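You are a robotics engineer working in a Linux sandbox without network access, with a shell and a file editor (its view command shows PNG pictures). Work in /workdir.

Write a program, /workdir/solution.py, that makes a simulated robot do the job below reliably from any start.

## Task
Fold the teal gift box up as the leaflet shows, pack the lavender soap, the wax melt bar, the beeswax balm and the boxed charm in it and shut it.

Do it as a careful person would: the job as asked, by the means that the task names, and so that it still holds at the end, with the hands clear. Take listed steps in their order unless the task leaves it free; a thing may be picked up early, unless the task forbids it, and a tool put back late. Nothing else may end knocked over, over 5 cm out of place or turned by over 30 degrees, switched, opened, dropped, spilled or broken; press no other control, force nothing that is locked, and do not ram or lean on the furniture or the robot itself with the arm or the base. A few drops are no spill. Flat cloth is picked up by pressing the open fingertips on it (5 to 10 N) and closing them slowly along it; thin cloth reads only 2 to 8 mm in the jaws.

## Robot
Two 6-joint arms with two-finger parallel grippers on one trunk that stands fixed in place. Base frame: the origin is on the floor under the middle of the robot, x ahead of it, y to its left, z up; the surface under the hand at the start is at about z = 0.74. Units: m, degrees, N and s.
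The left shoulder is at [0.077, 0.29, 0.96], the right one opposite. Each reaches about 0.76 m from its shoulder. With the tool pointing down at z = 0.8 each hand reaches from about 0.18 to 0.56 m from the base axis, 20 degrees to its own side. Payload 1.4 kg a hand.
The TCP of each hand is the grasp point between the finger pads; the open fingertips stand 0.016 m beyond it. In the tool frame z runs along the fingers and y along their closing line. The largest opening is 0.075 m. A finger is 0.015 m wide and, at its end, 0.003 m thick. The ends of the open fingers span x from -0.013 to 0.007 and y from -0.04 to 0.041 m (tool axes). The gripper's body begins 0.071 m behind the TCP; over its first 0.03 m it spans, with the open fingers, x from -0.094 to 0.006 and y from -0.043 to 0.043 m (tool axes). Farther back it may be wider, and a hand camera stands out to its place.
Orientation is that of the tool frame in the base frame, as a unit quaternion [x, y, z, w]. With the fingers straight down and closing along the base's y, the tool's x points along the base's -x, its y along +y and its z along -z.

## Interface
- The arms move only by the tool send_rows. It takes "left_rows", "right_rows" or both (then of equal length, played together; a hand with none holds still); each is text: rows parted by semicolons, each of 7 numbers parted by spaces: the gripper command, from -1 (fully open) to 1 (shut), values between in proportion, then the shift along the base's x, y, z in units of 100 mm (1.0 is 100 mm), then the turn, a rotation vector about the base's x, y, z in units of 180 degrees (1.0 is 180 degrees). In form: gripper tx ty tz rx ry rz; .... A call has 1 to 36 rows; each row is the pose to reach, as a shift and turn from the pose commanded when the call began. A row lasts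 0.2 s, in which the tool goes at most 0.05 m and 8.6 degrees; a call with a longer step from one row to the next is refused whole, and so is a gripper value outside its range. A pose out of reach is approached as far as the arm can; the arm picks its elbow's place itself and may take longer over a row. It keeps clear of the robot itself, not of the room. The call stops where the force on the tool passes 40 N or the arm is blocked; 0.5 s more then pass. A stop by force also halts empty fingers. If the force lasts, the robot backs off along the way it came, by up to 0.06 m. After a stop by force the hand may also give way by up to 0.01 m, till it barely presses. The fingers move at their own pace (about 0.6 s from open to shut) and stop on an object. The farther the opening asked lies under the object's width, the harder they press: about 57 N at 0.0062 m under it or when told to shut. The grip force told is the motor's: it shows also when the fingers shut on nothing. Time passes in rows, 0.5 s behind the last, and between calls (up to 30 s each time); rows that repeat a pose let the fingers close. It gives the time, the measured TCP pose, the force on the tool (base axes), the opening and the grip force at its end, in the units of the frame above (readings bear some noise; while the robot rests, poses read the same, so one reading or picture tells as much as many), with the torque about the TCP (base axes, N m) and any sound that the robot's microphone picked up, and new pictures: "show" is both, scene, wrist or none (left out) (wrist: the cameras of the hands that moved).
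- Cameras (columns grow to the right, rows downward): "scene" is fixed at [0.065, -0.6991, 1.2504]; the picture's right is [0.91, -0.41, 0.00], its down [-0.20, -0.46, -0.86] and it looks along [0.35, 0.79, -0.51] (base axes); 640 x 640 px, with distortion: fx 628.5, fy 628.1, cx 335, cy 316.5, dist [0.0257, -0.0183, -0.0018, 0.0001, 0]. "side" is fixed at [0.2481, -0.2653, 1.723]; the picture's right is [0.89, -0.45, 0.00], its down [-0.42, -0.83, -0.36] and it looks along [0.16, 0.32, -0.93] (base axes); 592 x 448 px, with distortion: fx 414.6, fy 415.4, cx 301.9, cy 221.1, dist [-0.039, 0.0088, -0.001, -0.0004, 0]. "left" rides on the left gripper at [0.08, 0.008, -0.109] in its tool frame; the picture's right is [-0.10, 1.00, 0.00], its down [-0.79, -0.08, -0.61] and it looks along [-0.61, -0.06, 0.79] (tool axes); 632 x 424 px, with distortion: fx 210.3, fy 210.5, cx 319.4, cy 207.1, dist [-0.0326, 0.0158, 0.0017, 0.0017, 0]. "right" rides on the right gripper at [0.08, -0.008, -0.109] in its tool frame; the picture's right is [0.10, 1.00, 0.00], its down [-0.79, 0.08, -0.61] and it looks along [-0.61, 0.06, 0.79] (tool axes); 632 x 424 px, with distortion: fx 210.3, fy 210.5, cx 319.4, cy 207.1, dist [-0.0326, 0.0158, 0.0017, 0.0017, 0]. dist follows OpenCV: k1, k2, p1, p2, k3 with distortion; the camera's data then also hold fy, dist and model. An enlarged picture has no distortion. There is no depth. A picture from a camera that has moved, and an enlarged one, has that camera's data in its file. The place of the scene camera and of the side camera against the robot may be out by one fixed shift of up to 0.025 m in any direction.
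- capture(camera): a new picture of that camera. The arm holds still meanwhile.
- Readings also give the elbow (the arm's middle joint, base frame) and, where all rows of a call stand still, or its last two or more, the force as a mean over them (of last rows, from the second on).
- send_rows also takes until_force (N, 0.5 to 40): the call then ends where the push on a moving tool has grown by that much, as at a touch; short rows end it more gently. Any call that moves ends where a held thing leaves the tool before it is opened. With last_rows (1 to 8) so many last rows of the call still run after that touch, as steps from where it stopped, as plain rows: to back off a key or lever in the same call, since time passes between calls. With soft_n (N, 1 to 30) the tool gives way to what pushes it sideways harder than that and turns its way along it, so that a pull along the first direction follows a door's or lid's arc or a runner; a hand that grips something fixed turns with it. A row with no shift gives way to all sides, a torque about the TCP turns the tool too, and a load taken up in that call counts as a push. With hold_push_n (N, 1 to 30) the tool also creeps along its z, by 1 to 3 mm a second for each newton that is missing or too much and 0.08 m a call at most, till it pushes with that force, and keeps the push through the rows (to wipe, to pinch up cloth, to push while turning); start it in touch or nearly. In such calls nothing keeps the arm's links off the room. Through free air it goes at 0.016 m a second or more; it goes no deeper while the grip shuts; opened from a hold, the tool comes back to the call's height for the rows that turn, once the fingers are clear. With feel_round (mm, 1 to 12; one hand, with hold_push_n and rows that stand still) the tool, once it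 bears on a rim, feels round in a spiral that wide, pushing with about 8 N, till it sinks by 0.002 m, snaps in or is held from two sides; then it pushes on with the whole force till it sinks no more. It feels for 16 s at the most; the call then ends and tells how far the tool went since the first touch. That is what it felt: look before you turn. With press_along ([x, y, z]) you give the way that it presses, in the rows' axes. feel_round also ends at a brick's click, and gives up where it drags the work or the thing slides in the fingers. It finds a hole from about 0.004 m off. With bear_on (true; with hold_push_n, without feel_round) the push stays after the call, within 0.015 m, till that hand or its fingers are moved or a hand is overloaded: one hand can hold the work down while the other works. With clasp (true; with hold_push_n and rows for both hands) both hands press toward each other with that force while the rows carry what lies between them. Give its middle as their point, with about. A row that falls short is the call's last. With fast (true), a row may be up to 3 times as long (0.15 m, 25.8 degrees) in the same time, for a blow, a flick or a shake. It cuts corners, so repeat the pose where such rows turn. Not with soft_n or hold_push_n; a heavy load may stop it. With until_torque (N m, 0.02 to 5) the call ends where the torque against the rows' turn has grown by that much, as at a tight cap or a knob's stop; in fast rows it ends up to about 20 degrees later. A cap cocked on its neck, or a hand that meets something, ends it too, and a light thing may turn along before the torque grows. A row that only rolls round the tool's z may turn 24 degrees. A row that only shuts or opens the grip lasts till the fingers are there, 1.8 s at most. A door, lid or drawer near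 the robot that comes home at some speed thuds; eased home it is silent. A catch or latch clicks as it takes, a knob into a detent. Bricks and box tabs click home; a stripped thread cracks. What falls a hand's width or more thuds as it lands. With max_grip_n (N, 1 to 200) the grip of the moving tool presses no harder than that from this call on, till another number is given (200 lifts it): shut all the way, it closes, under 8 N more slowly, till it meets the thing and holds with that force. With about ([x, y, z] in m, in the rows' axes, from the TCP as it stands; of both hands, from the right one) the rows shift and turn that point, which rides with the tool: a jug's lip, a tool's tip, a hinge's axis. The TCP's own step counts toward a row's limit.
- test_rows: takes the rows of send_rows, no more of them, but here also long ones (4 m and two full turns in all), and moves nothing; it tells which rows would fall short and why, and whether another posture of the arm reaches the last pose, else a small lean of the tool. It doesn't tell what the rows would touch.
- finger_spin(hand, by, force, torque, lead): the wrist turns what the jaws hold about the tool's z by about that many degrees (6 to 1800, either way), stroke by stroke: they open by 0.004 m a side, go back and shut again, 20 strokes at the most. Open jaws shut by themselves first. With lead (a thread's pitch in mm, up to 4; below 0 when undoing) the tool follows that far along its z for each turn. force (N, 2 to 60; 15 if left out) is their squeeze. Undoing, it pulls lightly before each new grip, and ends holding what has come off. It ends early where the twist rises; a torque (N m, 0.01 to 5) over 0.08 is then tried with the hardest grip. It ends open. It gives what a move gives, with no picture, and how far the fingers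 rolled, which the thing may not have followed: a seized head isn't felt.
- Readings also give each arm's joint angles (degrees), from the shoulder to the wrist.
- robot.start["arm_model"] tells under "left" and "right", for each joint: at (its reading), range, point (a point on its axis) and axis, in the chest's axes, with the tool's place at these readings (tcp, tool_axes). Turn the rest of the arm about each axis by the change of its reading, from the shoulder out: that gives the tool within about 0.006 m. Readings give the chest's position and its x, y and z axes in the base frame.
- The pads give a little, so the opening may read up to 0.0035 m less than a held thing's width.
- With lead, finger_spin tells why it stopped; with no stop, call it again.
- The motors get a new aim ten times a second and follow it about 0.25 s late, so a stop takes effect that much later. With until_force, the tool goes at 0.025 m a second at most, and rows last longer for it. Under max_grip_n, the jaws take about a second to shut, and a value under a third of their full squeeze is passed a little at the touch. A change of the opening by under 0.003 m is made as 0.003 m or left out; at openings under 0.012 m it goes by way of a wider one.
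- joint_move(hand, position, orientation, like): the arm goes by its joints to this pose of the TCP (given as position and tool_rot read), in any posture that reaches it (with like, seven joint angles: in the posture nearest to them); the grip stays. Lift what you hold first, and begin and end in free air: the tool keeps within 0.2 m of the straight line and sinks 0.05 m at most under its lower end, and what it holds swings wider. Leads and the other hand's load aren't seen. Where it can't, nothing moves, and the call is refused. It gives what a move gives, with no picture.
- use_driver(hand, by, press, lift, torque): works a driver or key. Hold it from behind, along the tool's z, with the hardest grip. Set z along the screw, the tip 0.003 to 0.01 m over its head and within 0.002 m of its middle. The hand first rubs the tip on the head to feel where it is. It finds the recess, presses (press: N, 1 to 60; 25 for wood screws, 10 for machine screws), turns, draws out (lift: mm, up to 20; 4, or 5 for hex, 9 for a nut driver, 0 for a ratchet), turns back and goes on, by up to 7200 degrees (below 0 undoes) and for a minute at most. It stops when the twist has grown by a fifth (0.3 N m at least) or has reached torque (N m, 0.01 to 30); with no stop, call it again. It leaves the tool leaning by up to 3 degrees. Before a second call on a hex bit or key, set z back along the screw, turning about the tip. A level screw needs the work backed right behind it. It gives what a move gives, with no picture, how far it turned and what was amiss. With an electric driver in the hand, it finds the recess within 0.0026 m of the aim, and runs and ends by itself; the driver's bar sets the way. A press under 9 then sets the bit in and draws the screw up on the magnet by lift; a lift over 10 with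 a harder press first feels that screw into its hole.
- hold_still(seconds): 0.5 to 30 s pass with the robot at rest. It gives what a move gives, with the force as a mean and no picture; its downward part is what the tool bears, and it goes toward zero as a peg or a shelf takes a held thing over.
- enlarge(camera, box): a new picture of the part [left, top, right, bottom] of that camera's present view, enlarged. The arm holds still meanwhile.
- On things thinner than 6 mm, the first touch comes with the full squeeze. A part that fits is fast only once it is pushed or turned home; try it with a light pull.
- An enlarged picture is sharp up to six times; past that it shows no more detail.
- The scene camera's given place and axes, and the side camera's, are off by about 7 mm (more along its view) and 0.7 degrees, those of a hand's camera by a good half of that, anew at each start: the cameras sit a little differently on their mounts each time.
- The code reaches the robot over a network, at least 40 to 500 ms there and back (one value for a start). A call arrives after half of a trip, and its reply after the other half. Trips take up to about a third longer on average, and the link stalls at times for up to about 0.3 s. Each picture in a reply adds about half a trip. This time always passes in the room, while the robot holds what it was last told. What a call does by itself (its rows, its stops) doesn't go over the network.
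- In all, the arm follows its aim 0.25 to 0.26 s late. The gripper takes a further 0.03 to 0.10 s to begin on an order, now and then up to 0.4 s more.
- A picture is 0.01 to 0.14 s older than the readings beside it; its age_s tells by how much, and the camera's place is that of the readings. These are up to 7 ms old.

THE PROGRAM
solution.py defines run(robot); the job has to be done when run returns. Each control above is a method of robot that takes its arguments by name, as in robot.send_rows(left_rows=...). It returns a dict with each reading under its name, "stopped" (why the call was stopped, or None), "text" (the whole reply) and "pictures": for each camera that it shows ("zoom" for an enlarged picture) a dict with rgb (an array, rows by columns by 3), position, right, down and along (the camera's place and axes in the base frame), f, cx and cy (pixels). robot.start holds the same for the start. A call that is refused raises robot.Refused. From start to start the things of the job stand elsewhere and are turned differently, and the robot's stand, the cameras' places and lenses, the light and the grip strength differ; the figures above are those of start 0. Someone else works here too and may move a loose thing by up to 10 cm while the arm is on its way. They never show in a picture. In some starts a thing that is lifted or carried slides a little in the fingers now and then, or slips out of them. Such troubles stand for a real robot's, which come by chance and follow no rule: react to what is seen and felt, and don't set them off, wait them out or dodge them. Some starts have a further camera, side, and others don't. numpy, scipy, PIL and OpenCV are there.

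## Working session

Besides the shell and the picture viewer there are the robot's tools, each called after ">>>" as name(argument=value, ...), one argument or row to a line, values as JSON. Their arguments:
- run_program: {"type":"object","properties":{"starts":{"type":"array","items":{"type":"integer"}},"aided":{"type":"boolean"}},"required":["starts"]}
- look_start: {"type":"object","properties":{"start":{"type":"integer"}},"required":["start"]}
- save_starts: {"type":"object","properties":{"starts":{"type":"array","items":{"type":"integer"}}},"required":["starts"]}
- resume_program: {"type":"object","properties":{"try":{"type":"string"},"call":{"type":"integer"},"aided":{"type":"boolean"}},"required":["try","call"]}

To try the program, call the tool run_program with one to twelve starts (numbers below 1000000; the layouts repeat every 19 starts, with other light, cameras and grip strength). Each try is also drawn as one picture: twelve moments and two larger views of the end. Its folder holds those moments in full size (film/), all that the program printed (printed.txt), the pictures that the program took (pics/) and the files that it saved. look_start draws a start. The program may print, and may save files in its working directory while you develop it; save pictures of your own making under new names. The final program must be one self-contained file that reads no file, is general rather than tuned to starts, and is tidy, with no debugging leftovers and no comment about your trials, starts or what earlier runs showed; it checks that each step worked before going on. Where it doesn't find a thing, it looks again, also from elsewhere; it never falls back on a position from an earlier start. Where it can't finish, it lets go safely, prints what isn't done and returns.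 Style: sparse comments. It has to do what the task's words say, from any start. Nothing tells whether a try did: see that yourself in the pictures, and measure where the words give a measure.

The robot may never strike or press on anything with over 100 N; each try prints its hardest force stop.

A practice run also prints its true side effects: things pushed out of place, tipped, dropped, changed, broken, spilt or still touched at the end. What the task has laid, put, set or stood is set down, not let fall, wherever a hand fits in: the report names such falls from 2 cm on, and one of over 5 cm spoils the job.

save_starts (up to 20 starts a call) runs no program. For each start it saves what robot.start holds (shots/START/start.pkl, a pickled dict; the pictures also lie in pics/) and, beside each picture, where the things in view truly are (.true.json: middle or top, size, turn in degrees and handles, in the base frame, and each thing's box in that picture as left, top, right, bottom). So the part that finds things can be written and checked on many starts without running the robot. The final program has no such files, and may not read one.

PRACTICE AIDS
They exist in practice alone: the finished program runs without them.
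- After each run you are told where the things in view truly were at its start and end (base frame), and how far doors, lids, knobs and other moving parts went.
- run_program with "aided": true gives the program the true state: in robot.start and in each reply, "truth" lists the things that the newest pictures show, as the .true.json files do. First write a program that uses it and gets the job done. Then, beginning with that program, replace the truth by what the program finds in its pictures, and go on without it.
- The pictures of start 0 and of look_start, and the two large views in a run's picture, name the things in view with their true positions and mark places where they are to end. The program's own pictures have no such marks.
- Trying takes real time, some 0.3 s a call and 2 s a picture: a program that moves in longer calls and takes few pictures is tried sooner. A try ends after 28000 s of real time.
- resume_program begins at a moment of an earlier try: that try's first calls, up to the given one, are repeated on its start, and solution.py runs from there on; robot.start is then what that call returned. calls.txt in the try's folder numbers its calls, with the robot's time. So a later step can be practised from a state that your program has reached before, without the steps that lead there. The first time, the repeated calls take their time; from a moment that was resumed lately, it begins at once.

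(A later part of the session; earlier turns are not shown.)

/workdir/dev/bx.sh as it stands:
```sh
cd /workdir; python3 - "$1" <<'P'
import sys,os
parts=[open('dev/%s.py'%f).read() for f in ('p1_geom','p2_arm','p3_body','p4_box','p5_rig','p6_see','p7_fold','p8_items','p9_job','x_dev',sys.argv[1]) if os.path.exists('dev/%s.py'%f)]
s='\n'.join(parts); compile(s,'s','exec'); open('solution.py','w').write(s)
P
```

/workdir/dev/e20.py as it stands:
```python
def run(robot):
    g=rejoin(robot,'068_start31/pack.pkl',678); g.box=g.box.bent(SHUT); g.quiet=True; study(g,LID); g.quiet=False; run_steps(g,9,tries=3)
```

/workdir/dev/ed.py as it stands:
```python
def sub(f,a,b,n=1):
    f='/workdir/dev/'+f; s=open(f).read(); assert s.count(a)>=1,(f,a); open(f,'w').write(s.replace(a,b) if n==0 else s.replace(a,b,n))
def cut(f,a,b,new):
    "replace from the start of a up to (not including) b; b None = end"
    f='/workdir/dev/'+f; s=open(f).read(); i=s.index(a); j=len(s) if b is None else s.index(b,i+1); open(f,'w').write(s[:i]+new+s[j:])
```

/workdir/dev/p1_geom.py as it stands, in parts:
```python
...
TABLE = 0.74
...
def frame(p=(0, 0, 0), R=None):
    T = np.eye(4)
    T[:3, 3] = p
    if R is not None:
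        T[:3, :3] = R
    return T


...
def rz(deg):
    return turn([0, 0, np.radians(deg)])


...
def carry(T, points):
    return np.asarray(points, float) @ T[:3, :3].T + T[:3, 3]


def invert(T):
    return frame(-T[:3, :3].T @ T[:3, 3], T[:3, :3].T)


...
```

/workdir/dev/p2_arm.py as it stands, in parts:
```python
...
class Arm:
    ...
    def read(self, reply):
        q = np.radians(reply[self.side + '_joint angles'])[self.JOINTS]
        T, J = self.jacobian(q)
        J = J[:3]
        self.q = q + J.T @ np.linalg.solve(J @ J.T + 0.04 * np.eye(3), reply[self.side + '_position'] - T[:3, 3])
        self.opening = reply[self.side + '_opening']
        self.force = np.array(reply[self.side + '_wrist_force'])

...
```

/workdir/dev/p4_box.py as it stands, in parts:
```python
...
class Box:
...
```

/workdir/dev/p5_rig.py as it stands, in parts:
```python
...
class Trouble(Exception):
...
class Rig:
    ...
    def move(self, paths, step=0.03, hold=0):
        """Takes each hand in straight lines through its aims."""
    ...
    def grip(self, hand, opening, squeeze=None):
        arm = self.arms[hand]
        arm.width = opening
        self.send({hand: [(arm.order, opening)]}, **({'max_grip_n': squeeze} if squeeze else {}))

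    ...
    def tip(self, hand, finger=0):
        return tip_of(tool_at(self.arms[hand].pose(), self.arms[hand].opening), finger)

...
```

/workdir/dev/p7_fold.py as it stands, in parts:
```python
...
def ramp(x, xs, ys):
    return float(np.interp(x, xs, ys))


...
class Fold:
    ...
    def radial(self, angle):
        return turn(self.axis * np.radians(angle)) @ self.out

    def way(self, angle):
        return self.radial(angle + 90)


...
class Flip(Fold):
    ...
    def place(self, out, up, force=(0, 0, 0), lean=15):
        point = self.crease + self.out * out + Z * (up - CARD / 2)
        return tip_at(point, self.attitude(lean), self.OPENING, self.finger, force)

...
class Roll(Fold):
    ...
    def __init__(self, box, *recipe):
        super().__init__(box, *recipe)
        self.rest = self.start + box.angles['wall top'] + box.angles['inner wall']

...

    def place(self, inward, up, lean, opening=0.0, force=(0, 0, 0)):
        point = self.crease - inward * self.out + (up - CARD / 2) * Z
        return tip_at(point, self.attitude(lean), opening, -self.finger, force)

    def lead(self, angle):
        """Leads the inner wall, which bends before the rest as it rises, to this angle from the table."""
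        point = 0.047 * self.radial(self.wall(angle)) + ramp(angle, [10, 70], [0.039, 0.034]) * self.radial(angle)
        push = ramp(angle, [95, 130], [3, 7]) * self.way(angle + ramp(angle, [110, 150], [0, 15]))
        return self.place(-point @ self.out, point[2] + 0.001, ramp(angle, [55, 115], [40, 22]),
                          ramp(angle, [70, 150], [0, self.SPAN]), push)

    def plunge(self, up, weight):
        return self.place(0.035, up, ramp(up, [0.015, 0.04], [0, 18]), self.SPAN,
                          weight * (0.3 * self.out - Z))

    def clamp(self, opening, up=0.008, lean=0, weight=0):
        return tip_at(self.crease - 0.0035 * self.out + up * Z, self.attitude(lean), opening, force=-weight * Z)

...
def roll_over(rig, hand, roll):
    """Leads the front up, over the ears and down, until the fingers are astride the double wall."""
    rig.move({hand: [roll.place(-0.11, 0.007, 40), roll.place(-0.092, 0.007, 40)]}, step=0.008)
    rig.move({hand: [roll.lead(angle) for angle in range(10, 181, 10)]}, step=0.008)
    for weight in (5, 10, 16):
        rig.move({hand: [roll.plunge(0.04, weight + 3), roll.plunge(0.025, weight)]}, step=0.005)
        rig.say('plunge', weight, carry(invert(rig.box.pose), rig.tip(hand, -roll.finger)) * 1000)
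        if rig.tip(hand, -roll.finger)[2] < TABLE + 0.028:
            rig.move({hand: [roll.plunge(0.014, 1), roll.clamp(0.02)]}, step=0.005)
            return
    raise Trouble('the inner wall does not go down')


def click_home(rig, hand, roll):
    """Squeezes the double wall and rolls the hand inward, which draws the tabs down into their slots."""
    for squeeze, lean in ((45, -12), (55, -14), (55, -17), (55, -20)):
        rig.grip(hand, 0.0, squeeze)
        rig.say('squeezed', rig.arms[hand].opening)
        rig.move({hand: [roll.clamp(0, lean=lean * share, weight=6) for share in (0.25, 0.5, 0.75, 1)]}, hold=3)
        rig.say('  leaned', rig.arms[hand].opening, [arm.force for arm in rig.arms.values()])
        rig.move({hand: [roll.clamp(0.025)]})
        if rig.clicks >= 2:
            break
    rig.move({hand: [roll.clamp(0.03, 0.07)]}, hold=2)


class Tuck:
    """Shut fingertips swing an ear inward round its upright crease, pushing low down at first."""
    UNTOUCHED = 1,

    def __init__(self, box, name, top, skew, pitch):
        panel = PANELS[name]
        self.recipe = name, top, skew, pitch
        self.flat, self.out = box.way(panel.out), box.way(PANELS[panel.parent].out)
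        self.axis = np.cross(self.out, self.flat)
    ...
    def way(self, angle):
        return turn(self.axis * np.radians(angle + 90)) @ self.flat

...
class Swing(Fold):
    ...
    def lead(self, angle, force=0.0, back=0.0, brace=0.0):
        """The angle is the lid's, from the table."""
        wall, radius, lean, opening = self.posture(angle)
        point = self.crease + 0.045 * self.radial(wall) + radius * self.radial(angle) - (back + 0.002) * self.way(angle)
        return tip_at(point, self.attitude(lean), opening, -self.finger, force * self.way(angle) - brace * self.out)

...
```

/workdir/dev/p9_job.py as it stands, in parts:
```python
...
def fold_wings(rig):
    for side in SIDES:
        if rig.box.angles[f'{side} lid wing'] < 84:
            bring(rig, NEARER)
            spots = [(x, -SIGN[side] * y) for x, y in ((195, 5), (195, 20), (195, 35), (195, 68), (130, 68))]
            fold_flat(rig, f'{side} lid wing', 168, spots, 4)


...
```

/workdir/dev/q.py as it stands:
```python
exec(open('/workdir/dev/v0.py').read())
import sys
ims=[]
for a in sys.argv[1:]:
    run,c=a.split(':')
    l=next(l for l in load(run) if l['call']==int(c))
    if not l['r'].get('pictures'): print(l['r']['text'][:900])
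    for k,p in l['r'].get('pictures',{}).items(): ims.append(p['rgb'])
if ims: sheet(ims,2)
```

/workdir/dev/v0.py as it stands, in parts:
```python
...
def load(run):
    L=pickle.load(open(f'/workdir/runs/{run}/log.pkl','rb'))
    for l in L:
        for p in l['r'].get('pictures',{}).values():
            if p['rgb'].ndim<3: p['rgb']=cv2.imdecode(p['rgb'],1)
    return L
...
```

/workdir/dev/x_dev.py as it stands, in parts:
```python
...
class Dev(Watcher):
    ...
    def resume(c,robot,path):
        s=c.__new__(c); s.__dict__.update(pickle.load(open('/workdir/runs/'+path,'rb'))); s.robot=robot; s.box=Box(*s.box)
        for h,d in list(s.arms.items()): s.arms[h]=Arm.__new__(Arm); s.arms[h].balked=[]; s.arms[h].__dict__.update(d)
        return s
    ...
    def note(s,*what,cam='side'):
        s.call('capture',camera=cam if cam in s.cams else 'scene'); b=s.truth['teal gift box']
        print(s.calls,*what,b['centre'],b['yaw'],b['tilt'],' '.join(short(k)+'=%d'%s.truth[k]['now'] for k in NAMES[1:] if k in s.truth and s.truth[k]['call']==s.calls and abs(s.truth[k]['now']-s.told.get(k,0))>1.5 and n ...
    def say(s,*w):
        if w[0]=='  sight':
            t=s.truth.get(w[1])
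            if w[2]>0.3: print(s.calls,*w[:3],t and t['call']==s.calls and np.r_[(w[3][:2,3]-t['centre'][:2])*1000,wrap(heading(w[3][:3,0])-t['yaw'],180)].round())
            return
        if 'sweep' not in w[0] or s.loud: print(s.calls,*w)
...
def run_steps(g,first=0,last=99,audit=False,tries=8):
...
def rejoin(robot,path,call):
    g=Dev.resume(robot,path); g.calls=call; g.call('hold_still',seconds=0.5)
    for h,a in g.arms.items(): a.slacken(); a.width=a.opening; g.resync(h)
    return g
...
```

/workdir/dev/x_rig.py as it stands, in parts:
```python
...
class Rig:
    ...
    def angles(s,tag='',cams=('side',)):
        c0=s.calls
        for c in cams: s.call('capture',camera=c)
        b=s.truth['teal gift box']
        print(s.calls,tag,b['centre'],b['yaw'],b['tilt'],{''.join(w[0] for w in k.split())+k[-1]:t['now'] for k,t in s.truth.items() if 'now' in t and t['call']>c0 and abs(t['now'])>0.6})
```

```bash
cd /workdir/runs; for r in 26 33 36; do grep -B7 -A16 "passed its limit at 40 N (the reading $" 076_start$r/out.txt | grep -v " look " | cut -c1-150; echo; done; cd ../dev; cat lg.py
```

```text
434 plunge 5 [-39.37  -3.78  22.17]
437 squeezed 0.0168
438   leaned 0.0125 [array([-3.3,  7.4,  9.7]), array([-0.2, -3.6, 19.3])]
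440 squeezed 0.0086
! 441  ['heard: click, click']
441   leaned 0.0105 [array([-6.1, 10.9, 11. ]), array([-0.7, -6.3, 20.4])]
! 442 stopped in row 2 (right hand): the force on the tool passed its limit at 40 N (the reading 
Mishap: stopped in row 2 (right hand): the force on the tool passed its limit at 40 N (the readings are from after the stop); the commanded pose is no
443 mishap [0.385, 0.02, 0.742] 179.0 0 fwl=89 wtp=80 iwl=98 lse=90 lfer=89 lber=84 rse=91 rfer=89 rber=89
467 studied 6 fwl=92/90 wtp=27/80 iwl=102/98
checkpoint fold_front call 467 t 998.0

389 plunge 5 [-41.5   -2.74  23.06]
392 squeezed 0.0178
393   leaned 0.0124 [array([0.1, 6.5, 9. ]), array([-1.1, -3.9, 19.6])]
395 squeezed 0.0085
396   leaned 0.0103 [array([-6.7, 11.8, 11.5]), array([-2. , -7. , 22.6])]
! 397 stopped in row 2 (right hand): the force on the tool passed its limit at 40 N (the reading 
Mishap: stopped in row 2 (right hand): the force on the tool passed its limit at 40 N (the readings are from after the stop); the commanded pose is no
398 mishap [0.387, 0.024, 0.743] 178.0 1 fwl=89 wtp=80 iwl=98 lse=90 lfer=89 lber=93 rse=90 rfer=89 rber=87
422 studied 6 fwl=92/89 wtp=26/80 iwl=97/98
checkpoint fold_front call 422 t 852.0

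360 plunge 5 [-40.3   -2.36  23.61]
363 squeezed 0.0178
364   leaned 0.0122 [array([-4. ,  7.9,  9. ]), array([-1.2, -2.8, 17.9])]
366 squeezed 0.0085
! 367  ['heard: click, click']
367   leaned 0.01 [array([-6.8, 11.5, 11.8]), array([-1.2, -5.2, 20. ])]
! 368 stopped in row 2 (right hand): the force on the tool passed its limit at 40 N (the reading 
Mishap: stopped in row 2 (right hand): the force on the tool passed its limit at 40 N (the readings are from after the stop); the commanded pose is no
369 mishap [0.383, 0.018, 0.742] 179.0 0 fwl=89 wtp=81 iwl=97 lse=90 lfer=89 lber=85 rse=90 rfer=89 rber=91
393 studied 6 fwl=92/89 wtp=26/82 iwl=96/97
checkpoint fold_front call 393 t 723.5

import pickle,sys,numpy as np
np.set_printoptions(suppress=True,precision=1,linewidth=220)
L=pickle.load(open(f'/workdir/runs/{sys.argv[1]}/log.pkl','rb')); a,b=int(sys.argv[2]),int(sys.argv[3])
for l in L:
    r=l['r']
    if a<=l['call']<=b and 'left_position' in r and l['name'] not in('capture','enlarge'):
        for h in sys.argv[4:]: print(l['call'],r['time'],h[0],l['pose'][h][:3,3]*1000,np.degrees(l['q'][h]).round(0),np.degrees(l['order'][h]-l['q'][h]),r[h+'_wrist_force'],r[h+'_opening'])
```

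```bash
cd /workdir/dev; python3 lg.py 076_start36 364 372 left right; python3 lg.py 076_start34 363 367 left right; python3 - <<'E'
import pickle
L=pickle.load(open('/workdir/runs/076_start36/log.pkl','rb'))
for l in L:
    if l['call']==368: print(l['r']['text'][:1500])
L=pickle.load(open('/workdir/runs/076_start33/log.pkl','rb'))
for l in L:
    if 393<=l['call']<=398: print(l['call'],l['r'].get('heard'))
E
sed -n 360,372p ../runs/076_start36/calls.txt | cut -c1-420
```

```text
364 673.0 l [381.6  84.1 769.9] [ 35.  45.  91.  43. 100.  35.] [ 1.3  3.8 -0.4 -0.5  3.3  1.3] [-4.0, 7.9, 9.0] 0.0122
364 673.0 r [370.8 -20.7 755.6] [ 28.  40. 118.   1.  68.  80.] [ 0.3  4.9  2.3  4.4  7.6 -0.8] [-1.2, -2.8, 17.9] 0.0
365 674.6 l [379.5  91.1 763.6] [ 32.  40. 101.  32.  93.  31.] [-0.4 -1.4  0.5 -0.8 -0.6 -0.5] [2.5, -1.5, -2.5] 0.0252
365 674.6 r [370.8 -20.4 755.7] [ 28.  40. 118.   0.  68.  80.] [ 0.3  4.9  2.3  4.6  7.7 -0.8] [-1.0, -1.1, 18.8] 0.0
366 675.6 l [379.8  87.9 763.6] [ 32.  40. 101.  31.  92.  31.] [-0.4 -1.4  0.5 -0.3  0.2 -0.5] [2.8, -2.6, 1.0] 0.0085
366 675.6 r [370.8 -20.2 755.8] [ 28.  40. 118.   0.  68.  80.] [ 0.3  4.9  2.2  4.8  7.8 -0.8] [0.3, -0.8, 17.4] 0.0
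367 677.8 l [380.1  82.8 774.7] [ 36.  45.  89.  46. 101.  35.] [ 1.4  4.5 -0.4 -1.4  4.1  2.1] [-6.8, 11.5, 11.8] 0.01
367 677.8 r [372.2 -20.4 759.1] [ 28.  40. 118.   0.  67.  80.] [ 0.6  5.2  2.2  4.8  8.4 -0.8] [-1.2, -5.2, 20.0] 0.0
368 678.7 l [382.2  84.9 769.9] [ 35.  45.  91.  43. 101.  35.] [ -4.1  -6.3  10.8 -12.4  -8.6  -4. ] [-3.7, 2.8, 0.5] 0.017
368 678.7 r [375.1 -19.4 759.3] [ 28.  40. 118.  -1.  67.  80.] [ 0.7  5.   2.2  5.7  8.5 -1. ] [0.7, -1.9, 4.7] 0.0
370 681.0 l [372.3  71.9 835.9] [ 38.  40.  84.  57. 101.  37.] [ 0.  -2.6  0.9 -1.1 -0.2  0.3] [-0.2, 0.2, -0.9] 0.0248
370 681.0 r [375.  -19.1 760.1] [ 28.  40. 118.  -1.  67.  80.] [ 0.   0.1 -0.  -0.   0.2  0. ] [-1.1, -1.3, 0.8] 0.0
371 682.8 l [372.1  71.9 836.1] [ 38.  40.  84.  57. 101.  37.] [-0.  -2.6  1.  -1.2 -0.2  0.2] [-0.4, 0.6, -1.4] 0.0248
371 682.8 r [362.8 -56.3 815.2] [ 23.  26. 123.  11.  66.  76.] [-0.5 -1.3  0.1  0.6 -1.4 -0.6] [1.9, 0.7, -1.5] 0.0
372 685.0 l [330.3 300.6 928.5] [  1.  10. 105.  64.  91.   2.] [-1.2 -1.7  0.9  0.5 -2.9 -2.8] [2.7, 1.0, 0.4] 0.0747
372 685.0 r [362.6 -56.4 815.2] [ 23.  26. 123.  11.  66.  76.] [-0.5 -1.3  0.1  0.6 -1.4 -0.6] [2.5, 0.8, -1.1] 0.0
363 708.1 l [378.2  94.1 763.4] [30. 43. 98. 36. 91. 29.] [-0.2 -1.5  0.7 -0.8 -0.5 -0.7] [3.1, -2.1, -1.5] 0.0252
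363 708.1 r [367.7 -20.1 755.4] [ 29.  39. 121.  -1.  70.  83.] [ 0.5  4.9  2.3  5.   7.1 -0.9] [-1.0, -3.7, 17.6] 0.0
364 709.3 l [378.3  93.3 763.2] [30. 42. 98. 36. 91. 29.] [-0.2 -1.3  0.4 -0.3 -0.2 -0.6] [4.4, -3.0, -1.0] 0.0085
364 709.3 r [367.7 -20.1 755.4] [ 29.  39. 121.  -1.  70.  83.] [ 0.5  4.9  2.3  5.   7.1 -0.9] [-0.9, -3.0, 18.5] 0.0
365 711.5 l [379.4  89.2 776.3] [ 34.  47.  86.  50. 100.  33.] [ 1.5  4.5 -0.3 -2.4  3.1  1.4] [-7.6, 10.8, 12.1] 0.01
365 711.5 r [369.2 -19.7 759.1] [ 29.  38. 121.  -1.  69.  83.] [ 0.7  5.4  2.3  4.9  7.4 -0.9] [-2.0, -4.8, 22.5] 0.0
366 713.2 l [378.1  93.8 763.2] [30. 43. 98. 36. 91. 29.] [-0.3 -1.5  0.7 -0.8 -0.7 -1. ] [3.1, -1.3, -0.8] 0.0249
366 713.2 r [369.3 -20.8 755.6] [ 29.  39. 121.  -2.  70.  83.] [ 0.7  4.9  2.3  5.1  7.  -0.9] [-0.4, -2.9, 17.1] 0.0
367 714.9 l [378.3  93.4 826.8] [30. 35. 94. 47. 91. 29.] [-0.3 -0.9 -1.4  0.9 -0.6 -1. ] [0.9, -0.6, -1.8] 0.0309
367 714.9 r [369.3 -20.8 755.6] [ 29.  39. 121.  -2.  70.  83.] [ 0.7  4.9  2.3  5.1  7.  -0.9] [-0.9, -3.3, 18.3] 0.0
time: 678.7
left_position: [0.3803, 0.0821, 0.7685]
left_tool_rot: [0.008, 0.995, 0.077, 0.062]
left_wrist_force: [-3.7, 2.8, 0.5]
left_moment: [-0.07, 0.0, 0.0]
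left_opening: 0.017
left_grasp_force: 0.5
left_joint angles: [35.4, 45.2, 0.0, 91.0, 43.1, 101.3, 34.5]
left_elbow: [0.229, 0.18, 1.1461]
right_position: [0.3744, -0.0147, 0.7618]
right_tool_rot: [0.389, 0.879, 0.272, -0.046]
right_wrist_force: [0.7, -1.9, 4.7]
right_moment: [-0.07, -0.03, -0.01]
right_opening: 0.0
right_grasp_force: 0.0
right_joint angles: [27.9, 39.8, 0.0, 118.1, -0.7, 66.8, 80.3]
right_elbow: [0.2271, -0.2119, 1.1631]
left joints allow a turn about the tool's z of: [40.0, -80.0]
chest position: [-0.0001, -0.0002, 0.96]
chest axes: [[1.0, 0.0, 0.0], [0.0, 1.0, 0.0], [0.0, 0.0, 1.0]]
stops so far: 1, the hardest at 40 N
stopped in row 2 (right hand): the force on the tool passed its limit at 40 N (the readings are from after the stop); the commanded pose is now the measured one
393 None
394 None
395 None
396 None
397 click, click
398 None
360 667.4 s send_rows
361 668.9 s send_rows
362 670.0 s send_rows
363 670.8 s send_rows
364 673.0 s send_rows
365 674.6 s send_rows
366 675.6 s send_rows
367 677.8 s send_rows
368 678.7 s send_rows
369 678.8 s capture
370 681.0 s send_rows
371 682.8 s send_rows
372 685.0 s send_rows
```

```bash
cd /workdir/runs; grep -B6 -A3 "missed an item" 076_start28/out.txt | cut -c1-150; grep -B5 -A22 "^! 82" 076_start26/out.txt | grep -v " look " | cut -c1-150; cat ../dev/go.sh; grep checkpoint 076_start36/out.txt 076_start26/out.txt 076_start33/out.txt | grep wings
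```

```text
430   grip 0.0026
441  look l 212/244 [-4  4  0] bwl=38/40
checkpoint raise_back call 441 t 860.3
441 shift lavender soap left Carry 0.96 [ 0.34 -0.    0.74]
443   sight lavender soap 0.91 [-3.  8.  1.]
448   gripped 0.0
Mishap: the fingers have missed an item
449 mishap [0.385, 0.021, 0.741] 179.0 0 fwl=89 wtp=81 iwl=97 lfp=58 lfer=89 llwg=100 rse=89 rfer=89 rlwg=99
466  look l 426/443 [1 0 0] 
466  look l 351/363 [0 1 1] 
66   held 0.74 [ 4.    0.04 -0.07  0.    0.    0.  ]
73   sight boxed charm 0.82 [ 3. -1.  0.]
73 shift beeswax balm right Carry 0.99 [ 0.33 -0.42  0.74]
75   sight beeswax balm 0.72 [-2. -4. 80.]
80   gripped 0.046
! 82 stopped in row 7 (right hand): the held thing left the tool; the commanded pose is now the 
Mishap: stopped in row 7 (right hand): the held thing left the tool; the commanded pose is now the measured one
83 mishap [0.457, 0.132, 0.741] -113.0 0 
107 studied 6 
109   sight beeswax balm 0.75 [-7.  4. 74.]
109   sight wax melt bar 0.78 [-3. -1. -0.]
113   sight lavender soap 0.87 [ 2.  2. -0.]
113   sight boxed charm 0.78 [2. 2. 0.]
113 shift beeswax balm right Carry 0.99 [ 0.33 -0.42  0.74]
115   sight beeswax balm 0.75 [ 0. -9. 74.]
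120   gripped 0.0464
# go.sh 'python body of run(robot)'
cd /workdir; printf 'def run(robot):\n%s\n' "$1" | sed '2,$s/^/    /' > dev/e20.py; sh dev/bx.sh e20
076_start36/out.txt:checkpoint fold_wings call 326 t 594.5
076_start26/out.txt:checkpoint fold_wings call 400 t 846.2
076_start33/out.txt:checkpoint fold_wings call 355 t 711.3
```

```bash
cd /workdir/dev; python3 - <<'E'
exec(open('ed.py').read())
cut('p7_fold.py','def click_home','class Tuck','''def click_home(rig, hand, roll):
    """Squeezes the double wall and rolls the hand inward, which draws the tabs down into their slots."""
    for squeeze, lean in ((45, -12), (55, -14), (55, -17), (55, -20)):
        rig.grip(hand, 0.0, squeeze)
        rig.say('squeezed', rig.arms[hand].opening)
        rig.move({hand: [roll.clamp(0, lean=lean * share, weight=6) for share in (0.25, 0.5, 0.75, 1)]}, hold=3)
        rig.say('  leaned', rig.arms[hand].opening, [arm.force for arm in rig.arms.values()])
        if rig.clicks >= 2:
            rig.move({hand: [roll.clamp(0, lean=lean * share, weight=3) for share in (0.75, 0.5, 0.25)]})
        rig.move({hand: [roll.clamp(0.025)]})
        if rig.clicks >= 2:
            break
    rig.move({hand: [roll.clamp(0.03, 0.07)]}, hold=2)


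''')
E
cat > /tmp/body.txt <<'E'
g=Dev.resume(robot,'076_start36/fold_wings.pkl')
real=globals()['roll_over']; n=[0]
def broken(rig,hand,roll):
    n[0]+=1
    if n[0]>1: return real(rig,hand,roll)
    rig.move({hand: [roll.place(-0.11, 0.007, 40), roll.place(-0.092, 0.007, 40)]}, step=0.008)
    rig.move({hand: [roll.lead(angle) for angle in range(10, STOP, 10)]}, step=0.008)
    raise Trouble('test abort')
globals()['roll_over']=broken
run_steps(g,5,6)
E
sh go.sh "$(sed s/STOP/181/ /tmp/body.txt)"
```

```text
(no output)
```

>>> resume_program(
  try="076_start36",
  call=326,
  aided=true,
)

```text
start 36: the program ran to its end; ended at 1265 s after 297 calls; force stops 1, the hardest at 41 N; side effects: none; picture: runs/077_start36/film.png
truly, at the start (base frame, m): teal gift box middle [0.385, -0.099, 0.741], turned -98.0 degrees; lavender soap middle [0.408, 0.215, 0.749], turned 133.0 degrees; teal gift box inside top [0.386, -0.099, 0.743], turned -98.0 degrees; wax melt bar middle [0.526, 0.164, 0.748], turned -101.0 degrees; beeswax balm middle [0.377, -0.405, 0.749], turned 98.0 degrees; boxed charm middle [0.496, -0.374, 0.748], turned 131.0 degrees; teal gift box left front ear middle [0.3, 0.028, 0.741], turned to -0.0 degrees (shut 90.0, open 0.0); teal gift box left side middle [0.401, 0.014, 0.741], turned to 0.0 degrees (shut 90.0, open 0.0); teal gift box inner wall middle [0.235, -0.077, 0.741], turned to 0.0 degrees (shut 90.0, open 0.0); teal gift box wall top middle [0.261, -0.081, 0.741], turned to -0.0 degrees (shut 90.0, open 0.0); teal gift box front wall middle [0.286, -0.085, 0.741], turned to -0.0 degrees (shut 90.0, open 0.0); teal gift box left back ear middle [0.498, 0.0, 0.741], turned to 0.0 degrees (shut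 90.0, open 0.0); teal gift box right front ear middle [0.268, -0.197, 0.741], turned to -0.0 degrees (shut 90.0, open 0.0); teal gift box back wall middle [0.483, -0.113, 0.741], turned to -0.0 degrees (shut 90.0, open 0.0); teal gift box right side middle [0.368, -0.212, 0.741], turned to 0.0 degrees (shut 90.0, open 0.0); teal gift box left lid wing middle [0.593, -0.024, 0.741], turned to 0.0 degrees (shut 90.0, open 0.0)
truly, at the end (base frame, m): teal gift box middle [0.374, 0.018, 0.742], turned -179.0 degrees; lavender soap middle [0.476, 0.316, 0.749], turned 180.0 degrees; teal gift box inside top [0.374, 0.017, 0.743], turned -179.0 degrees; wax melt bar middle [0.323, 0.362, 0.748], turned -180.0 degrees; beeswax balm middle [0.377, -0.405, 0.749], turned 98.0 degrees; boxed charm middle [0.496, -0.374, 0.748], turned 131.0 degrees; teal gift box lid flap middle [0.378, -0.264, 0.742], turned to 0.1 degrees (shut 90.0, open 0.0); teal gift box right lid wing middle [0.293, -0.179, 0.758], turned to 99.8 degrees (shut 90.0, open 0.0); teal gift box lid middle [0.377, -0.175, 0.742], turned to -0.0 degrees (shut 90.0, open 0.0); teal gift box inner wall middle [0.373, 0.108, 0.801], turned to 20.0 degrees (shut 90.0, open 0.0); teal gift box wall top middle [0.372, 0.122, 0.78], turned to 54.2 degrees (shut 90.0, open 0.0); teal gift box left lid wing middle [0.46, -0.176, 0.758], turned to 101.0 degrees (shut 90.0, open 0.0); teal gift box front wall middle [0.373, 0.109, 0.759], turned to 51.8 degrees (shut 90.0, open 0.0); teal gift box right front ear middle [0.31, 0.091, 0.763], turned to 88.5 degrees (shut 90.0, open 0.0); teal gift box left front ear middle [0.435, 0.093, 0.763], turned to 88.5 degrees (shut 90.0, open 0.0); teal gift box back wall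 middle [0.375, -0.081, 0.742], turned to -0.0 degrees (shut 90.0, open 0.0)
truly, parts that move: teal gift box left front ear turns from 90 (shut) to 0 (open) degrees: -0 at the start, -73.7 to 142.7 on the way, 88.5 at the end; teal gift box left side turns from 90 (shut) to 0 (open) degrees: 0 at the start, 0 to 159.2 on the way, 91.6 at the end; teal gift box inner wall turns from 90 (shut) to 0 (open) degrees: 0 at the start, 0 to 39.6 on the way, 20 at the end; teal gift box wall top turns from 90 (shut) to 0 (open) degrees: -0 at the start, -0 to 99.5 on the way, 54.2 at the end; teal gift box front wall turns from 90 (shut) to 0 (open) degrees: -0 at the start, -0 to 91.8 on the way, 51.8 at the end; teal gift box left back ear turns from 90 (shut) to 0 (open) degrees: 0 at the start, -73.6 to 150.9 on the way, 85.5 at the end; teal gift box right front ear turns from 90 (shut) to 0 (open) degrees: -0 at the start, -74.5 to 142.7 on the way, 88.5 at the end; teal gift box back wall turns from 90 (shut) to 0 (open) degrees: -0 at the start, -0.8 to 0.3 on the way, -0 at the end
```

```bash
cd /workdir/runs; d=$(ls -d 077*); cat $d/out.txt | grep -v " look .*[0-9]  $" | cut -c1-170
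```

```text
326 haul left left side 0.93
329  look l 145/165 [-2 -3  1] 
331   grip 0.0022
335  look l 146/173 [-1 -1  0] 
338  look r 78/81 [ 1 -1  0] 
340   grip 0.0022
342  look l 185/195 [ 0 -4  0] 
351  look l 348/360 [ 0 -3  0] fwl=24/22
front left 1.0 (0, 1, 8) pin 0.67 22 [30.  0.] [ 0.12  0.49 -0.87]
353  look r 187/196 [-1  0  0] 
357  look l 148/155 [1 0 0] 
Mishap: test abort
360 mishap [0.38, 0.018, 0.741] 180.0 0 fwl=80 wtp=93 iwl=12 lse=89 lfer=89 lber=85 rse=89 rfer=89 rber=91
378  look l 500/511 [ 5 -3  0] fwl=42/45 wtp=55/47 iwl=-4/1
378  look l 163/170 [ 3 -3  0] fwl=44/45 wtp=49/47 iwl=-3/1
378  look r 425/430 [ 4 -1  0] fwl=45/45 wtp=50/47 iwl=2/1
378  look r 259/262 [ 3 -1  0] fwl=41/45 wtp=44/47 iwl=0/1
380  look l 486/516 [ 2 -1  0] fwl=43/45 wtp=45/47 iwl=7/1
383  look r 310/317 [ 2 -1  0] fwl=42 wtp=44 iwl=8/1
384 studied 6 fwl=43/45 wtp=42/47 iwl=9/1
front left 1.0 (0, 1, 8) pin 0.65 22 [30.  0.] [ 0.12  0.49 -0.87]
386  look r 152/159 [1 1 0] iwl=9/1
390  look l 74/78 [-1  2  0] iwl=9/1
393 plunge 5 [-54.77  -2.87  47.32]
394 plunge 10 [-54.09  -3.08  45.98]
395 plunge 16 [-54.71  -4.91  40.85]
Mishap: the inner wall does not go down
396 mishap [0.378, 0.018, 0.741] 180.0 0 fwl=66 wtp=86 iwl=26 lfer=109 rfer=109
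414  look l 476/480 [ 4 -1  0] fwl=44/45 wtp=53/54 iwl=14/10
414  look l 160/166 [ 3 -2  0] fwl=44/45 wtp=52/54 iwl=13/10
414  look r 423/428 [ 3 -1  0] fwl=44/45 wtp=54/54 iwl=13/10
414  look r 257/260 [ 3 -1  0] fwl=38/45 wtp=50/54 iwl=11/10
416  look l 444/488 [ 2 -1  0] fwl=44/45 wtp=50/54 iwl=17/10
419  look r 307/315 [ 2 -1  0] fwl=40 wtp=51 iwl=18/10
420 studied 6 fwl=42/45 wtp=49/54 iwl=20/10
front left 0.82 (0, 1, 29) pin 0.62 22 [30.  0.] [ 0.05  0.5  -0.87]
422  look r 154/157 [0 1 0] iwl=19/10
426  look l 59/69 [ 1 -3 -1] wtp=46/54 iwl=17/10
429 plunge 5 [-58.46  -7.87  44.76]
430 plunge 10 [-57.72  -8.84  43.47]
! 431 stopped in row 6 (left hand): the force on the tool passed its limit at 41 N (the readings 
Mishap: stopped in row 6 (left hand): the force on the tool passed its limit at 41 N (the readings are from after the stop); the commanded pose is now the measured one
432 mishap [0.377, 0.017, 0.741] -180.0 0 fwl=61 iwl=30 lfer=141 rfer=141
450  look l 472/477 [ 4 -1  0] fwl=44/45 wtp=53/54 iwl=17/14
450  look l 159/164 [ 3 -2  0] fwl=45/45 wtp=50/54 iwl=18/14
450  look r 422/426 [3 0 0] fwl=44/45 wtp=52/54 iwl=19/14
450  look r 257/260 [ 3 -1  0] fwl=37/45 wtp=50/54 iwl=17/14
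452  look l 451/487 [ 2 -1  0] fwl=44/45 wtp=50/54 iwl=22/14
455  look r 306/313 [ 2 -1  0] fwl=40 wtp=51 iwl=22/14
456 studied 6 fwl=42/45 wtp=46/54 iwl=26/14
front left 0.98 (0, 1, 8) pin 0.54 22 [30. -0.] [ 0.32  0.53 -0.79]
458  look r 142/147 [0 1 0] wtp=45/54 iwl=26/14
462  look l 54/56 [-2  0  0] wtp=46/54 iwl=26/14
465 plunge 5 [-64.16  -3.48  47.32]
466 plunge 10 [-64.43  -3.65  46.28]
467 plunge 16 [-65.64  -5.98  41.46]
Mishap: the inner wall does not go down
468 mishap [0.379, 0.02, 0.741] -180.0 0 fwl=51 wtp=90 iwl=27 lfer=110 rfer=110
486  look l 471/477 [ 3 -1  0] fwl=43/45 wtp=48/54 iwl=24/14
486  look l 161/167 [ 3 -2  0] fwl=44/45 wtp=44/54 iwl=24/14
486  look r 421/426 [ 3 -1  0] fwl=45/45 wtp=46/54 iwl=25/14
486  look r 261/264 [ 3 -1  0] fwl=35/45 wtp=44/54 iwl=24/14
488  look l 447/484 [ 2 -1  0] fwl=44/45 wtp=44/54 iwl=30/14
491  look r 306/314 [ 2 -1  0] fwl=41 wtp=43 iwl=31/14
492 studied 6 fwl=43/45 wtp=40/54 iwl=31/14
front left 0.8 (0, 1, 29) pin 0.6 22 [30. 40.] [-0.15  0.4  -0.9 ]
494  look r 177/183 [-3 -1  0] wtp=41/54 iwl=32/14
498  look l 84/99 [ 4 -6  1] wtp=39/54 iwl=30/14 lse=89/82
501 plunge 5 [-35.2   -7.22  44.18]
502 plunge 10 [-36.98  -9.23  39.  ]
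503 plunge 16 [-39.41 -11.15  36.48]
Mishap: the inner wall does not go down
504 mishap [0.378, 0.019, 0.741] -180.0 0 fwl=91 wtp=71 lse=91 lfer=124
522  look l 433/436 [ 3 -1  0] fwl=52/52 wtp=4/54 iwl=74/14
522  look l 166/174 [ 2 -1  0] fwl=53/52 wtp=3/54 iwl=67/14
522  look r 420/425 [3 0 0] fwl=54/52 wtp=4/54 iwl=67/14
522  look r 262/265 [ 2 -1  0] fwl=44/52 wtp=2/54 iwl=66/14
524  look l 407/421 [ 2 -1  0] fwl=53/52 wtp=5/54 iwl=69/14
527  look r 306/314 [ 2 -1  0] fwl=52 wtp=5 iwl=67/14
528 studied 6 fwl=52/52 wtp=5/54 iwl=66/14
front left 0.76 (0, 1, 8) pin 0.53 22 [30.  0.] [ 0.12  0.49 -0.87]
530  look r 152/160 [0 1 0] wtp=5/54 iwl=65/14
534  look l 54/57 [ 0 -1  0] wtp=5/54 iwl=66/14
537 plunge 5 [-55.53  -4.43  46.17]
538 plunge 10 [-55.51  -4.42  45.16]
539 plunge 16 [-56.46  -6.58  40.44]
Mishap: the inner wall does not go down
540 mishap [0.377, 0.018, 0.741] -180.0 0 fwl=65 wtp=80 iwl=35 lfer=116 rfer=112
558  look l 433/436 [ 3 -3 -1] fwl=51/52 wtp=6/54 iwl=74/17
558  look l 162/170 [ 2 -2 -1] fwl=53/52 wtp=3/54 iwl=69/17
558  look r 417/422 [ 3 -1 -1] fwl=54/52 wtp=4/54 iwl=69/17
558  look r 259/263 [ 2 -2 -1] fwl=45/52 wtp=2/54 iwl=69/17
560  look l 399/412 [ 2 -2 -1] fwl=53/52 wtp=6/54 iwl=72/17
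563  look r 303/312 [ 2 -1 -1] fwl=52 wtp=5 iwl=70/17
564 studied 6 fwl=52/52 wtp=4/54 iwl=70/17
front left 0.73 (0, 1, 8) pin 0.55 22 [30.  0.] [ 0.23  0.58 -0.78]
566  look r 132/139 [-1  1 -1] wtp=3/54 iwl=70/17
570  look l 55/58 [-1 -2  0] wtp=3/54 iwl=69/17
573 plunge 5 [-59.56  -3.39  47.44]
574 plunge 10 [-58.95  -3.69  46.13]
575 plunge 16 [-59.65  -5.78  40.96]
Mishap: the inner wall does not go down
576 mishap [0.377, 0.02, 0.741] -179.0 0 fwl=59 wtp=78 iwl=39 rfer=115
594  look l 349/353 [ 2 -1  0] fwl=53/52 wtp=16/54 iwl=60/19
594  look l 162/169 [ 2 -1  0] fwl=53/52 wtp=15/54 iwl=60/19
594  look r 419/424 [2 0 0] fwl=52/52 wtp=18/54 iwl=59/19
594  look r 262/266 [ 2 -1  0] fwl=43/52 wtp=16/54 iwl=60/19
596  look l 393/407 [ 2 -1  0] fwl=52/52 wtp=16/54 iwl=65/19
599  look r 305/313 [ 2 -1  0] fwl=49 wtp=18 iwl=61/19
600 studied 6 fwl=50/52 wtp=17/54 iwl=61/19
front left 0.91 (0, 1, 22) pin 0.52 22 [30.  0.] [ 0.19  0.59 -0.79]
602  look r 130/134 [ 0  1 -1] wtp=17/54 iwl=60/19
606  look l 84/93 [ 1 -4 -1] wtp=16/54 iwl=58/19
609 plunge 5 [-59.17  -8.53  44.06]
610 plunge 10 [-59.03  -9.6   42.46]
611 plunge 16 [-60.5  -12.22  40.07]
Mishap: the inner wall does not go down
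612 mishap [0.376, 0.02, 0.741] -179.0 0 fwl=63 lfer=135 rse=91 rfer=134
GAVE UP fold_front
623 end [0.374, 0.018, 0.742] -179.0 0 fwl=51 wtp=54 iwl=20 lfer=88 llwg=101 rfer=88 rlwg=99
```

```bash
cd /workdir/dev; python3 q.py 077_start36:360 077_start36:390 077_start36:396 077_start36:432; ls ../runs | tail -3
```

```text
076_start34
076_start36
077_start36
```

View /tmp/m.png

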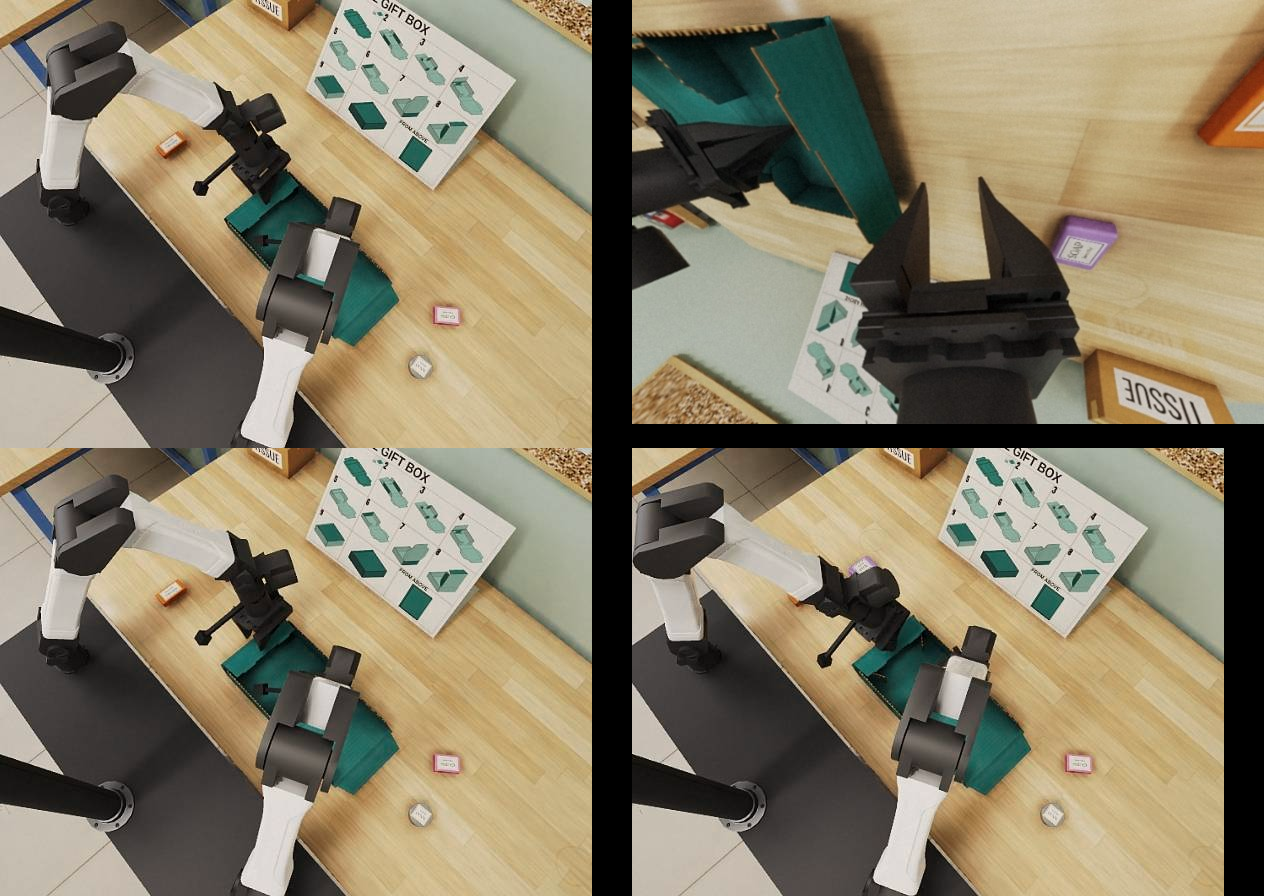

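```bash
cd /workdir/dev; python3 - <<'E'
exec(open('ed.py').read())
cut('p7_fold.py',"        self.rest = self.start + box.angles['wall top']","    def place(self, inward, up, lean, opening=0.0","""        self.lead = self.lead_curled if box.angles['wall top'] + box.angles['inner wall'] > 20 else self.lead_straight

""")
cut('p7_fold.py','''    def lead(self, angle):
        """Leads the inner wall''',"    def plunge(self",'''    def lead_straight(self, angle):
        """Leads the inner wall, which bends before the rest as it rises, to this angle from the table."""
        point = 0.047 * self.radial(ramp(angle, [0, 15, 100, 115], [0, 3, 85, 89])) \\
            + ramp(angle, [10, 70], [0.039, 0.034]) * self.radial(angle)
        push = ramp(angle, [95, 130], [3, 7]) * self.way(angle + ramp(angle, [110, 150], [0, 15]))
        return self.place(-point @ self.out, point[2] + 0.001, ramp(angle, [55, 115], [40, 22]),
                          ramp(angle, [70, 150], [0, self.SPAN]), push)

    def lead_curled(self, angle):
        """A front that has been rolled before is stood up and held by the outer finger before its top comes down."""
        wall, lean = ramp(angle, [10, 70], [self.start - 15, 88]), ramp(angle, [135, 180], [45, 20])
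        point = ramp(angle, [70, 90], [0.041, 0.047]) * self.radial(wall) \\
            + ramp(angle, [70, 130], [0, 0.035]) * self.radial(max(angle, 135))
        push = ramp(angle, [10, 40], [0, 5]) * self.way(wall) + ramp(angle, [120, 150], [0, 6]) * self.way(angle)
        inward = -point @ self.out
        return self.place(inward, point[2] + 0.001, lean, max(inward + 0.002, 0) / np.cos(np.radians(lean)), push)

''')
sub('p7_fold.py',"        rig.move({hand: [roll.lead(angle) for angle in range(10, 181, 10)]}, step=0.008)\n" [4:],"    rig.move({hand: [roll.lead(angle) for angle in range(10, 181, 10)]}, step=0.008)\n")
E
cat > /tmp/body.txt <<'E'
g=rejoin(robot,'076_start36/fold_wings.pkl',384)
g.box=Box(frame([0.38,0.018,TABLE],rz(-90)),g.box.angles|{'front wall':45,'wall top':47,'inner wall':1})
def noted(rig,hand,roll):
    rig.move({hand: [roll.place(-0.11, 0.007, 40), roll.place(-0.092, 0.007, 40)]}, step=0.008)
    for a in range(10,181,30):
        rig.move({hand: [roll.lead(angle) for angle in range(a,a+21,10)]}, step=0.008); rig.note('lead',a+20,carry(invert(rig.box.pose), rig.tip(hand, -roll.finger)) * 1000)
    for weight in (5, 10, 16):
        rig.move({hand: [roll.plunge(0.04, weight + 3), roll.plunge(0.025, weight)]}, step=0.005)
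        rig.note('plunge', weight, carry(invert(rig.box.pose), rig.tip(hand, -roll.finger)) * 1000)
        if rig.tip(hand, -roll.finger)[2] < TABLE + 0.028:
            rig.move({hand: [roll.plunge(0.014, 1), roll.clamp(0.02)]}, step=0.005)
            return
    raise Trouble('the inner wall does not go down')
globals()['roll_over']=noted
run_steps(g,5,6,tries=1)
E
sh go.sh "$(cat /tmp/body.txt)"; sed -n '/^class Roll/,/def place/p' p7_fold.py
```

```text
class Roll(Fold):
    """The inner finger leads the front up, over the ears and down inside, while the outer one backs the wall."""
    ALONG = 0,
    SPAN = 0.046

    def __init__(self, box, *recipe):
        super().__init__(box, *recipe)
        self.lead = self.lead_curled if box.angles['wall top'] + box.angles['inner wall'] > 20 else self.lead_straight

    def place(self, inward, up, lean, opening=0.0, force=(0, 0, 0)):
```

>>> resume_program(
  try="077_start36",
  call=384,
  aided=true,
)

```text
start 36: the program ran to its end; ended at 759 s after 40 calls; force stops 0; side effects: none; picture: runs/078_start36/film.png
truly, at the start (base frame, m): teal gift box middle [0.385, -0.099, 0.741], turned -98.0 degrees; lavender soap middle [0.408, 0.215, 0.749], turned 133.0 degrees; teal gift box inside top [0.386, -0.099, 0.743], turned -98.0 degrees; wax melt bar middle [0.526, 0.164, 0.748], turned -101.0 degrees; beeswax balm middle [0.377, -0.405, 0.749], turned 98.0 degrees; boxed charm middle [0.496, -0.374, 0.748], turned 131.0 degrees; teal gift box left front ear middle [0.3, 0.028, 0.741], turned to -0.0 degrees (shut 90.0, open 0.0); teal gift box left side middle [0.401, 0.014, 0.741], turned to 0.0 degrees (shut 90.0, open 0.0); teal gift box inner wall middle [0.235, -0.077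, 0.741], turned to 0.0 degrees (shut 90.0, open 0.0); teal gift box wall top middle [0.261, -0.081, 0.741], turned to -0.0 degrees (shut 90.0, open 0.0); teal gift box front wall middle [0.286, -0.085, 0.741], turned to -0.0 degrees (shut 90.0, open 0.0); teal gift box left back ear middle [0.498, 0.0, 0.741], turned to 0.0 degrees (shut 90.0, open 0.0); teal gift box right front ear middle [0.268, -0.197, 0.741], turned to -0.0 degrees (shut 90.0, open 0.0); teal gift box back wall middle [0.483, -0.113, 0.741], turned to -0.0 degrees (shut 90.0, open 0.0); teal gift box right side middle [0.368, -0.212, 0.741], turned to 0.0 degrees (shut 90.0, open 0.0); teal gift box left lid wing middle [0.593, -0.024, 0.741], turned to 0.0 degrees (shut 90.0, open 0.0)
truly, at the end (base frame, m): teal gift box middle [0.378, 0.017, 0.742], turned -180.0 degrees; lavender soap middle [0.476, 0.316, 0.749], turned 180.0 degrees; teal gift box inside top [0.378, 0.015, 0.743], turned -180.0 degrees; wax melt bar middle [0.323, 0.362, 0.748], turned -180.0 degrees; beeswax balm middle [0.377, -0.405, 0.749], turned 98.0 degrees; boxed charm middle [0.496, -0.374, 0.748], turned 131.0 degrees; teal gift box lid flap middle [0.378, -0.266, 0.742], turned to 0.1 degrees (shut 90.0, open 0.0); teal gift box right lid wing middle [0.294, -0.179, 0.758], turned to 99.9 degrees (shut 90.0, open 0.0); teal gift box lid middle [0.378, -0.176, 0.741], turned to -0.0 degrees (shut 90.0, open 0.0); teal gift box inner wall middle [0.378, 0.108, 0.801], turned to 26.0 degrees (shut 90.0, open 0.0); teal gift box wall top middle [0.378, 0.121, 0.78], turned to 48.5 degrees (shut 90.0, open 0.0); teal gift box left lid wing middle [0.462, -0.179, 0.758], turned to 101.0 degrees (shut 90.0, open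 0.0); teal gift box front wall middle [0.378, 0.108, 0.759], turned to 50.8 degrees (shut 90.0, open 0.0); teal gift box right front ear middle [0.315, 0.091, 0.764], turned to 87.9 degrees (shut 90.0, open 0.0); teal gift box left front ear middle [0.44, 0.091, 0.764], turned to 87.9 degrees (shut 90.0, open 0.0); teal gift box back wall middle [0.378, -0.082, 0.742], turned to 0.0 degrees (shut 90.0, open 0.0)
truly, parts that move: teal gift box left front ear turns from 90 (shut) to 0 (open) degrees: -0 at the start, -0 to 100.2 on the way, 87.9 at the end; teal gift box left side turns from 90 (shut) to 0 (open) degrees: 0 at the start, 0 to 91.2 on the way, 90.8 at the end; teal gift box inner wall turns from 90 (shut) to 0 (open) degrees: 0 at the start, 0 to 53.7 on the way, 26 at the end; teal gift box wall top turns from 90 (shut) to 0 (open) degrees: -0 at the start, -0 to 93.4 on the way, 48.5 at the end; teal gift box front wall turns from 90 (shut) to 0 (open) degrees: -0 at the start, -0 to 90.6 on the way, 50.8 at the end; teal gift box left back ear turns from 90 (shut) to 0 (open) degrees: 0 at the start, 0 to 85.7 on the way, 85.7 at the end; teal gift box right front ear turns from 90 (shut) to 0 (open) degrees: -0 at the start, -0 to 100 on the way, 87.9 at the end; teal gift box back wall turns from 90 (shut) to 0 (open) degrees: -0 at the start, -0.8 to -0 on the way, 0 at the end
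```

```bash
cd /workdir/runs; d=$(ls -d 078*); cat $d/out.txt | grep -v " look .*[0-9]  $" | cut -c1-170
```

```text
front left 1.0 (0, 1, 8) pin 0.66 22 [30.  0.] [ 0.12  0.49 -0.87]
389  look r 152/157 [0 1 0] 
393  look l 79/83 [-3  1  0] 
396 lead 30 [-100.76   -3.73   33.03] [0.379, 0.018, 0.741] 180.0 0 fwl=54 wtp=47 lse=89 lfer=87 lber=85 rse=89 rfer=87 rber=91
398 lead 60 [-79.97  -3.96  42.28] [0.379, 0.018, 0.741] 180.0 0 fwl=83 lfer=89 rfer=89
400 lead 90 [-63.69  -1.54  58.74] [0.379, 0.018, 0.741] 180.0 0 fwl=89
402 lead 120 [-52.18  -1.87  70.71] [0.379, 0.018, 0.741] 180.0 0 
404 lead 150 [-39.47  -1.95  73.78] [0.379, 0.018, 0.741] 180.0 0 wtp=50
406 lead 180 [-32.86  -2.35  63.38] [0.379, 0.018, 0.741] 180.0 0 wtp=65 iwl=1
408 plunge 5 [-46.55  -0.93  46.76] [0.379, 0.018, 0.741] 180.0 0 fwl=63 wtp=82 iwl=33 lfer=91 rfer=91
410 plunge 10 [-50.13  -1.43  45.44] [0.379, 0.018, 0.741] 180.0 0 fwl=59 wtp=71 iwl=48 lfer=94 rfer=94
412 plunge 16 [-50.56  -2.84  41.43] [0.379, 0.018, 0.741] 180.0 0 wtp=66 iwl=53 lfer=99 rfer=99
Mishap: the inner wall does not go down
413 mishap [0.379, 0.018, 0.741] 180.0 0 fwl=61
GAVE UP fold_front
424 end [0.378, 0.017, 0.742] -180.0 0 fwl=50 wtp=48 iwl=26 lfer=87 llwg=101 rfer=87 rlwg=99
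```

```bash
cd /workdir/dev; python3 - <<'E'
exec(open('ed.py').read())
sub('p7_fold.py',"        self.lead = self.lead_curled if box.angles['wall top'] + box.angles['inner wall'] > 20 else self.lead_straight\n","""        self.curled = box.angles['wall top'] + box.angles['inner wall'] > 20
        self.lead = self.lead_curled if self.curled else self.lead_straight
""")
sub('p7_fold.py',"""        return self.place(0.035, up, ramp(up, [0.015, 0.04], [0, 18]), self.SPAN,
                          weight * (0.3 * self.out - Z))
""","""        span, outward = (0.038, -3) if self.curled else (self.SPAN, 0.3 * weight)
        return self.place(0.035, up, ramp(up, [0.015, 0.04], [0, 18]), span, outward * self.out - weight * Z)
""")
E
sh go.sh "$(cat /tmp/body.txt)"
```

```text
(no output)
```

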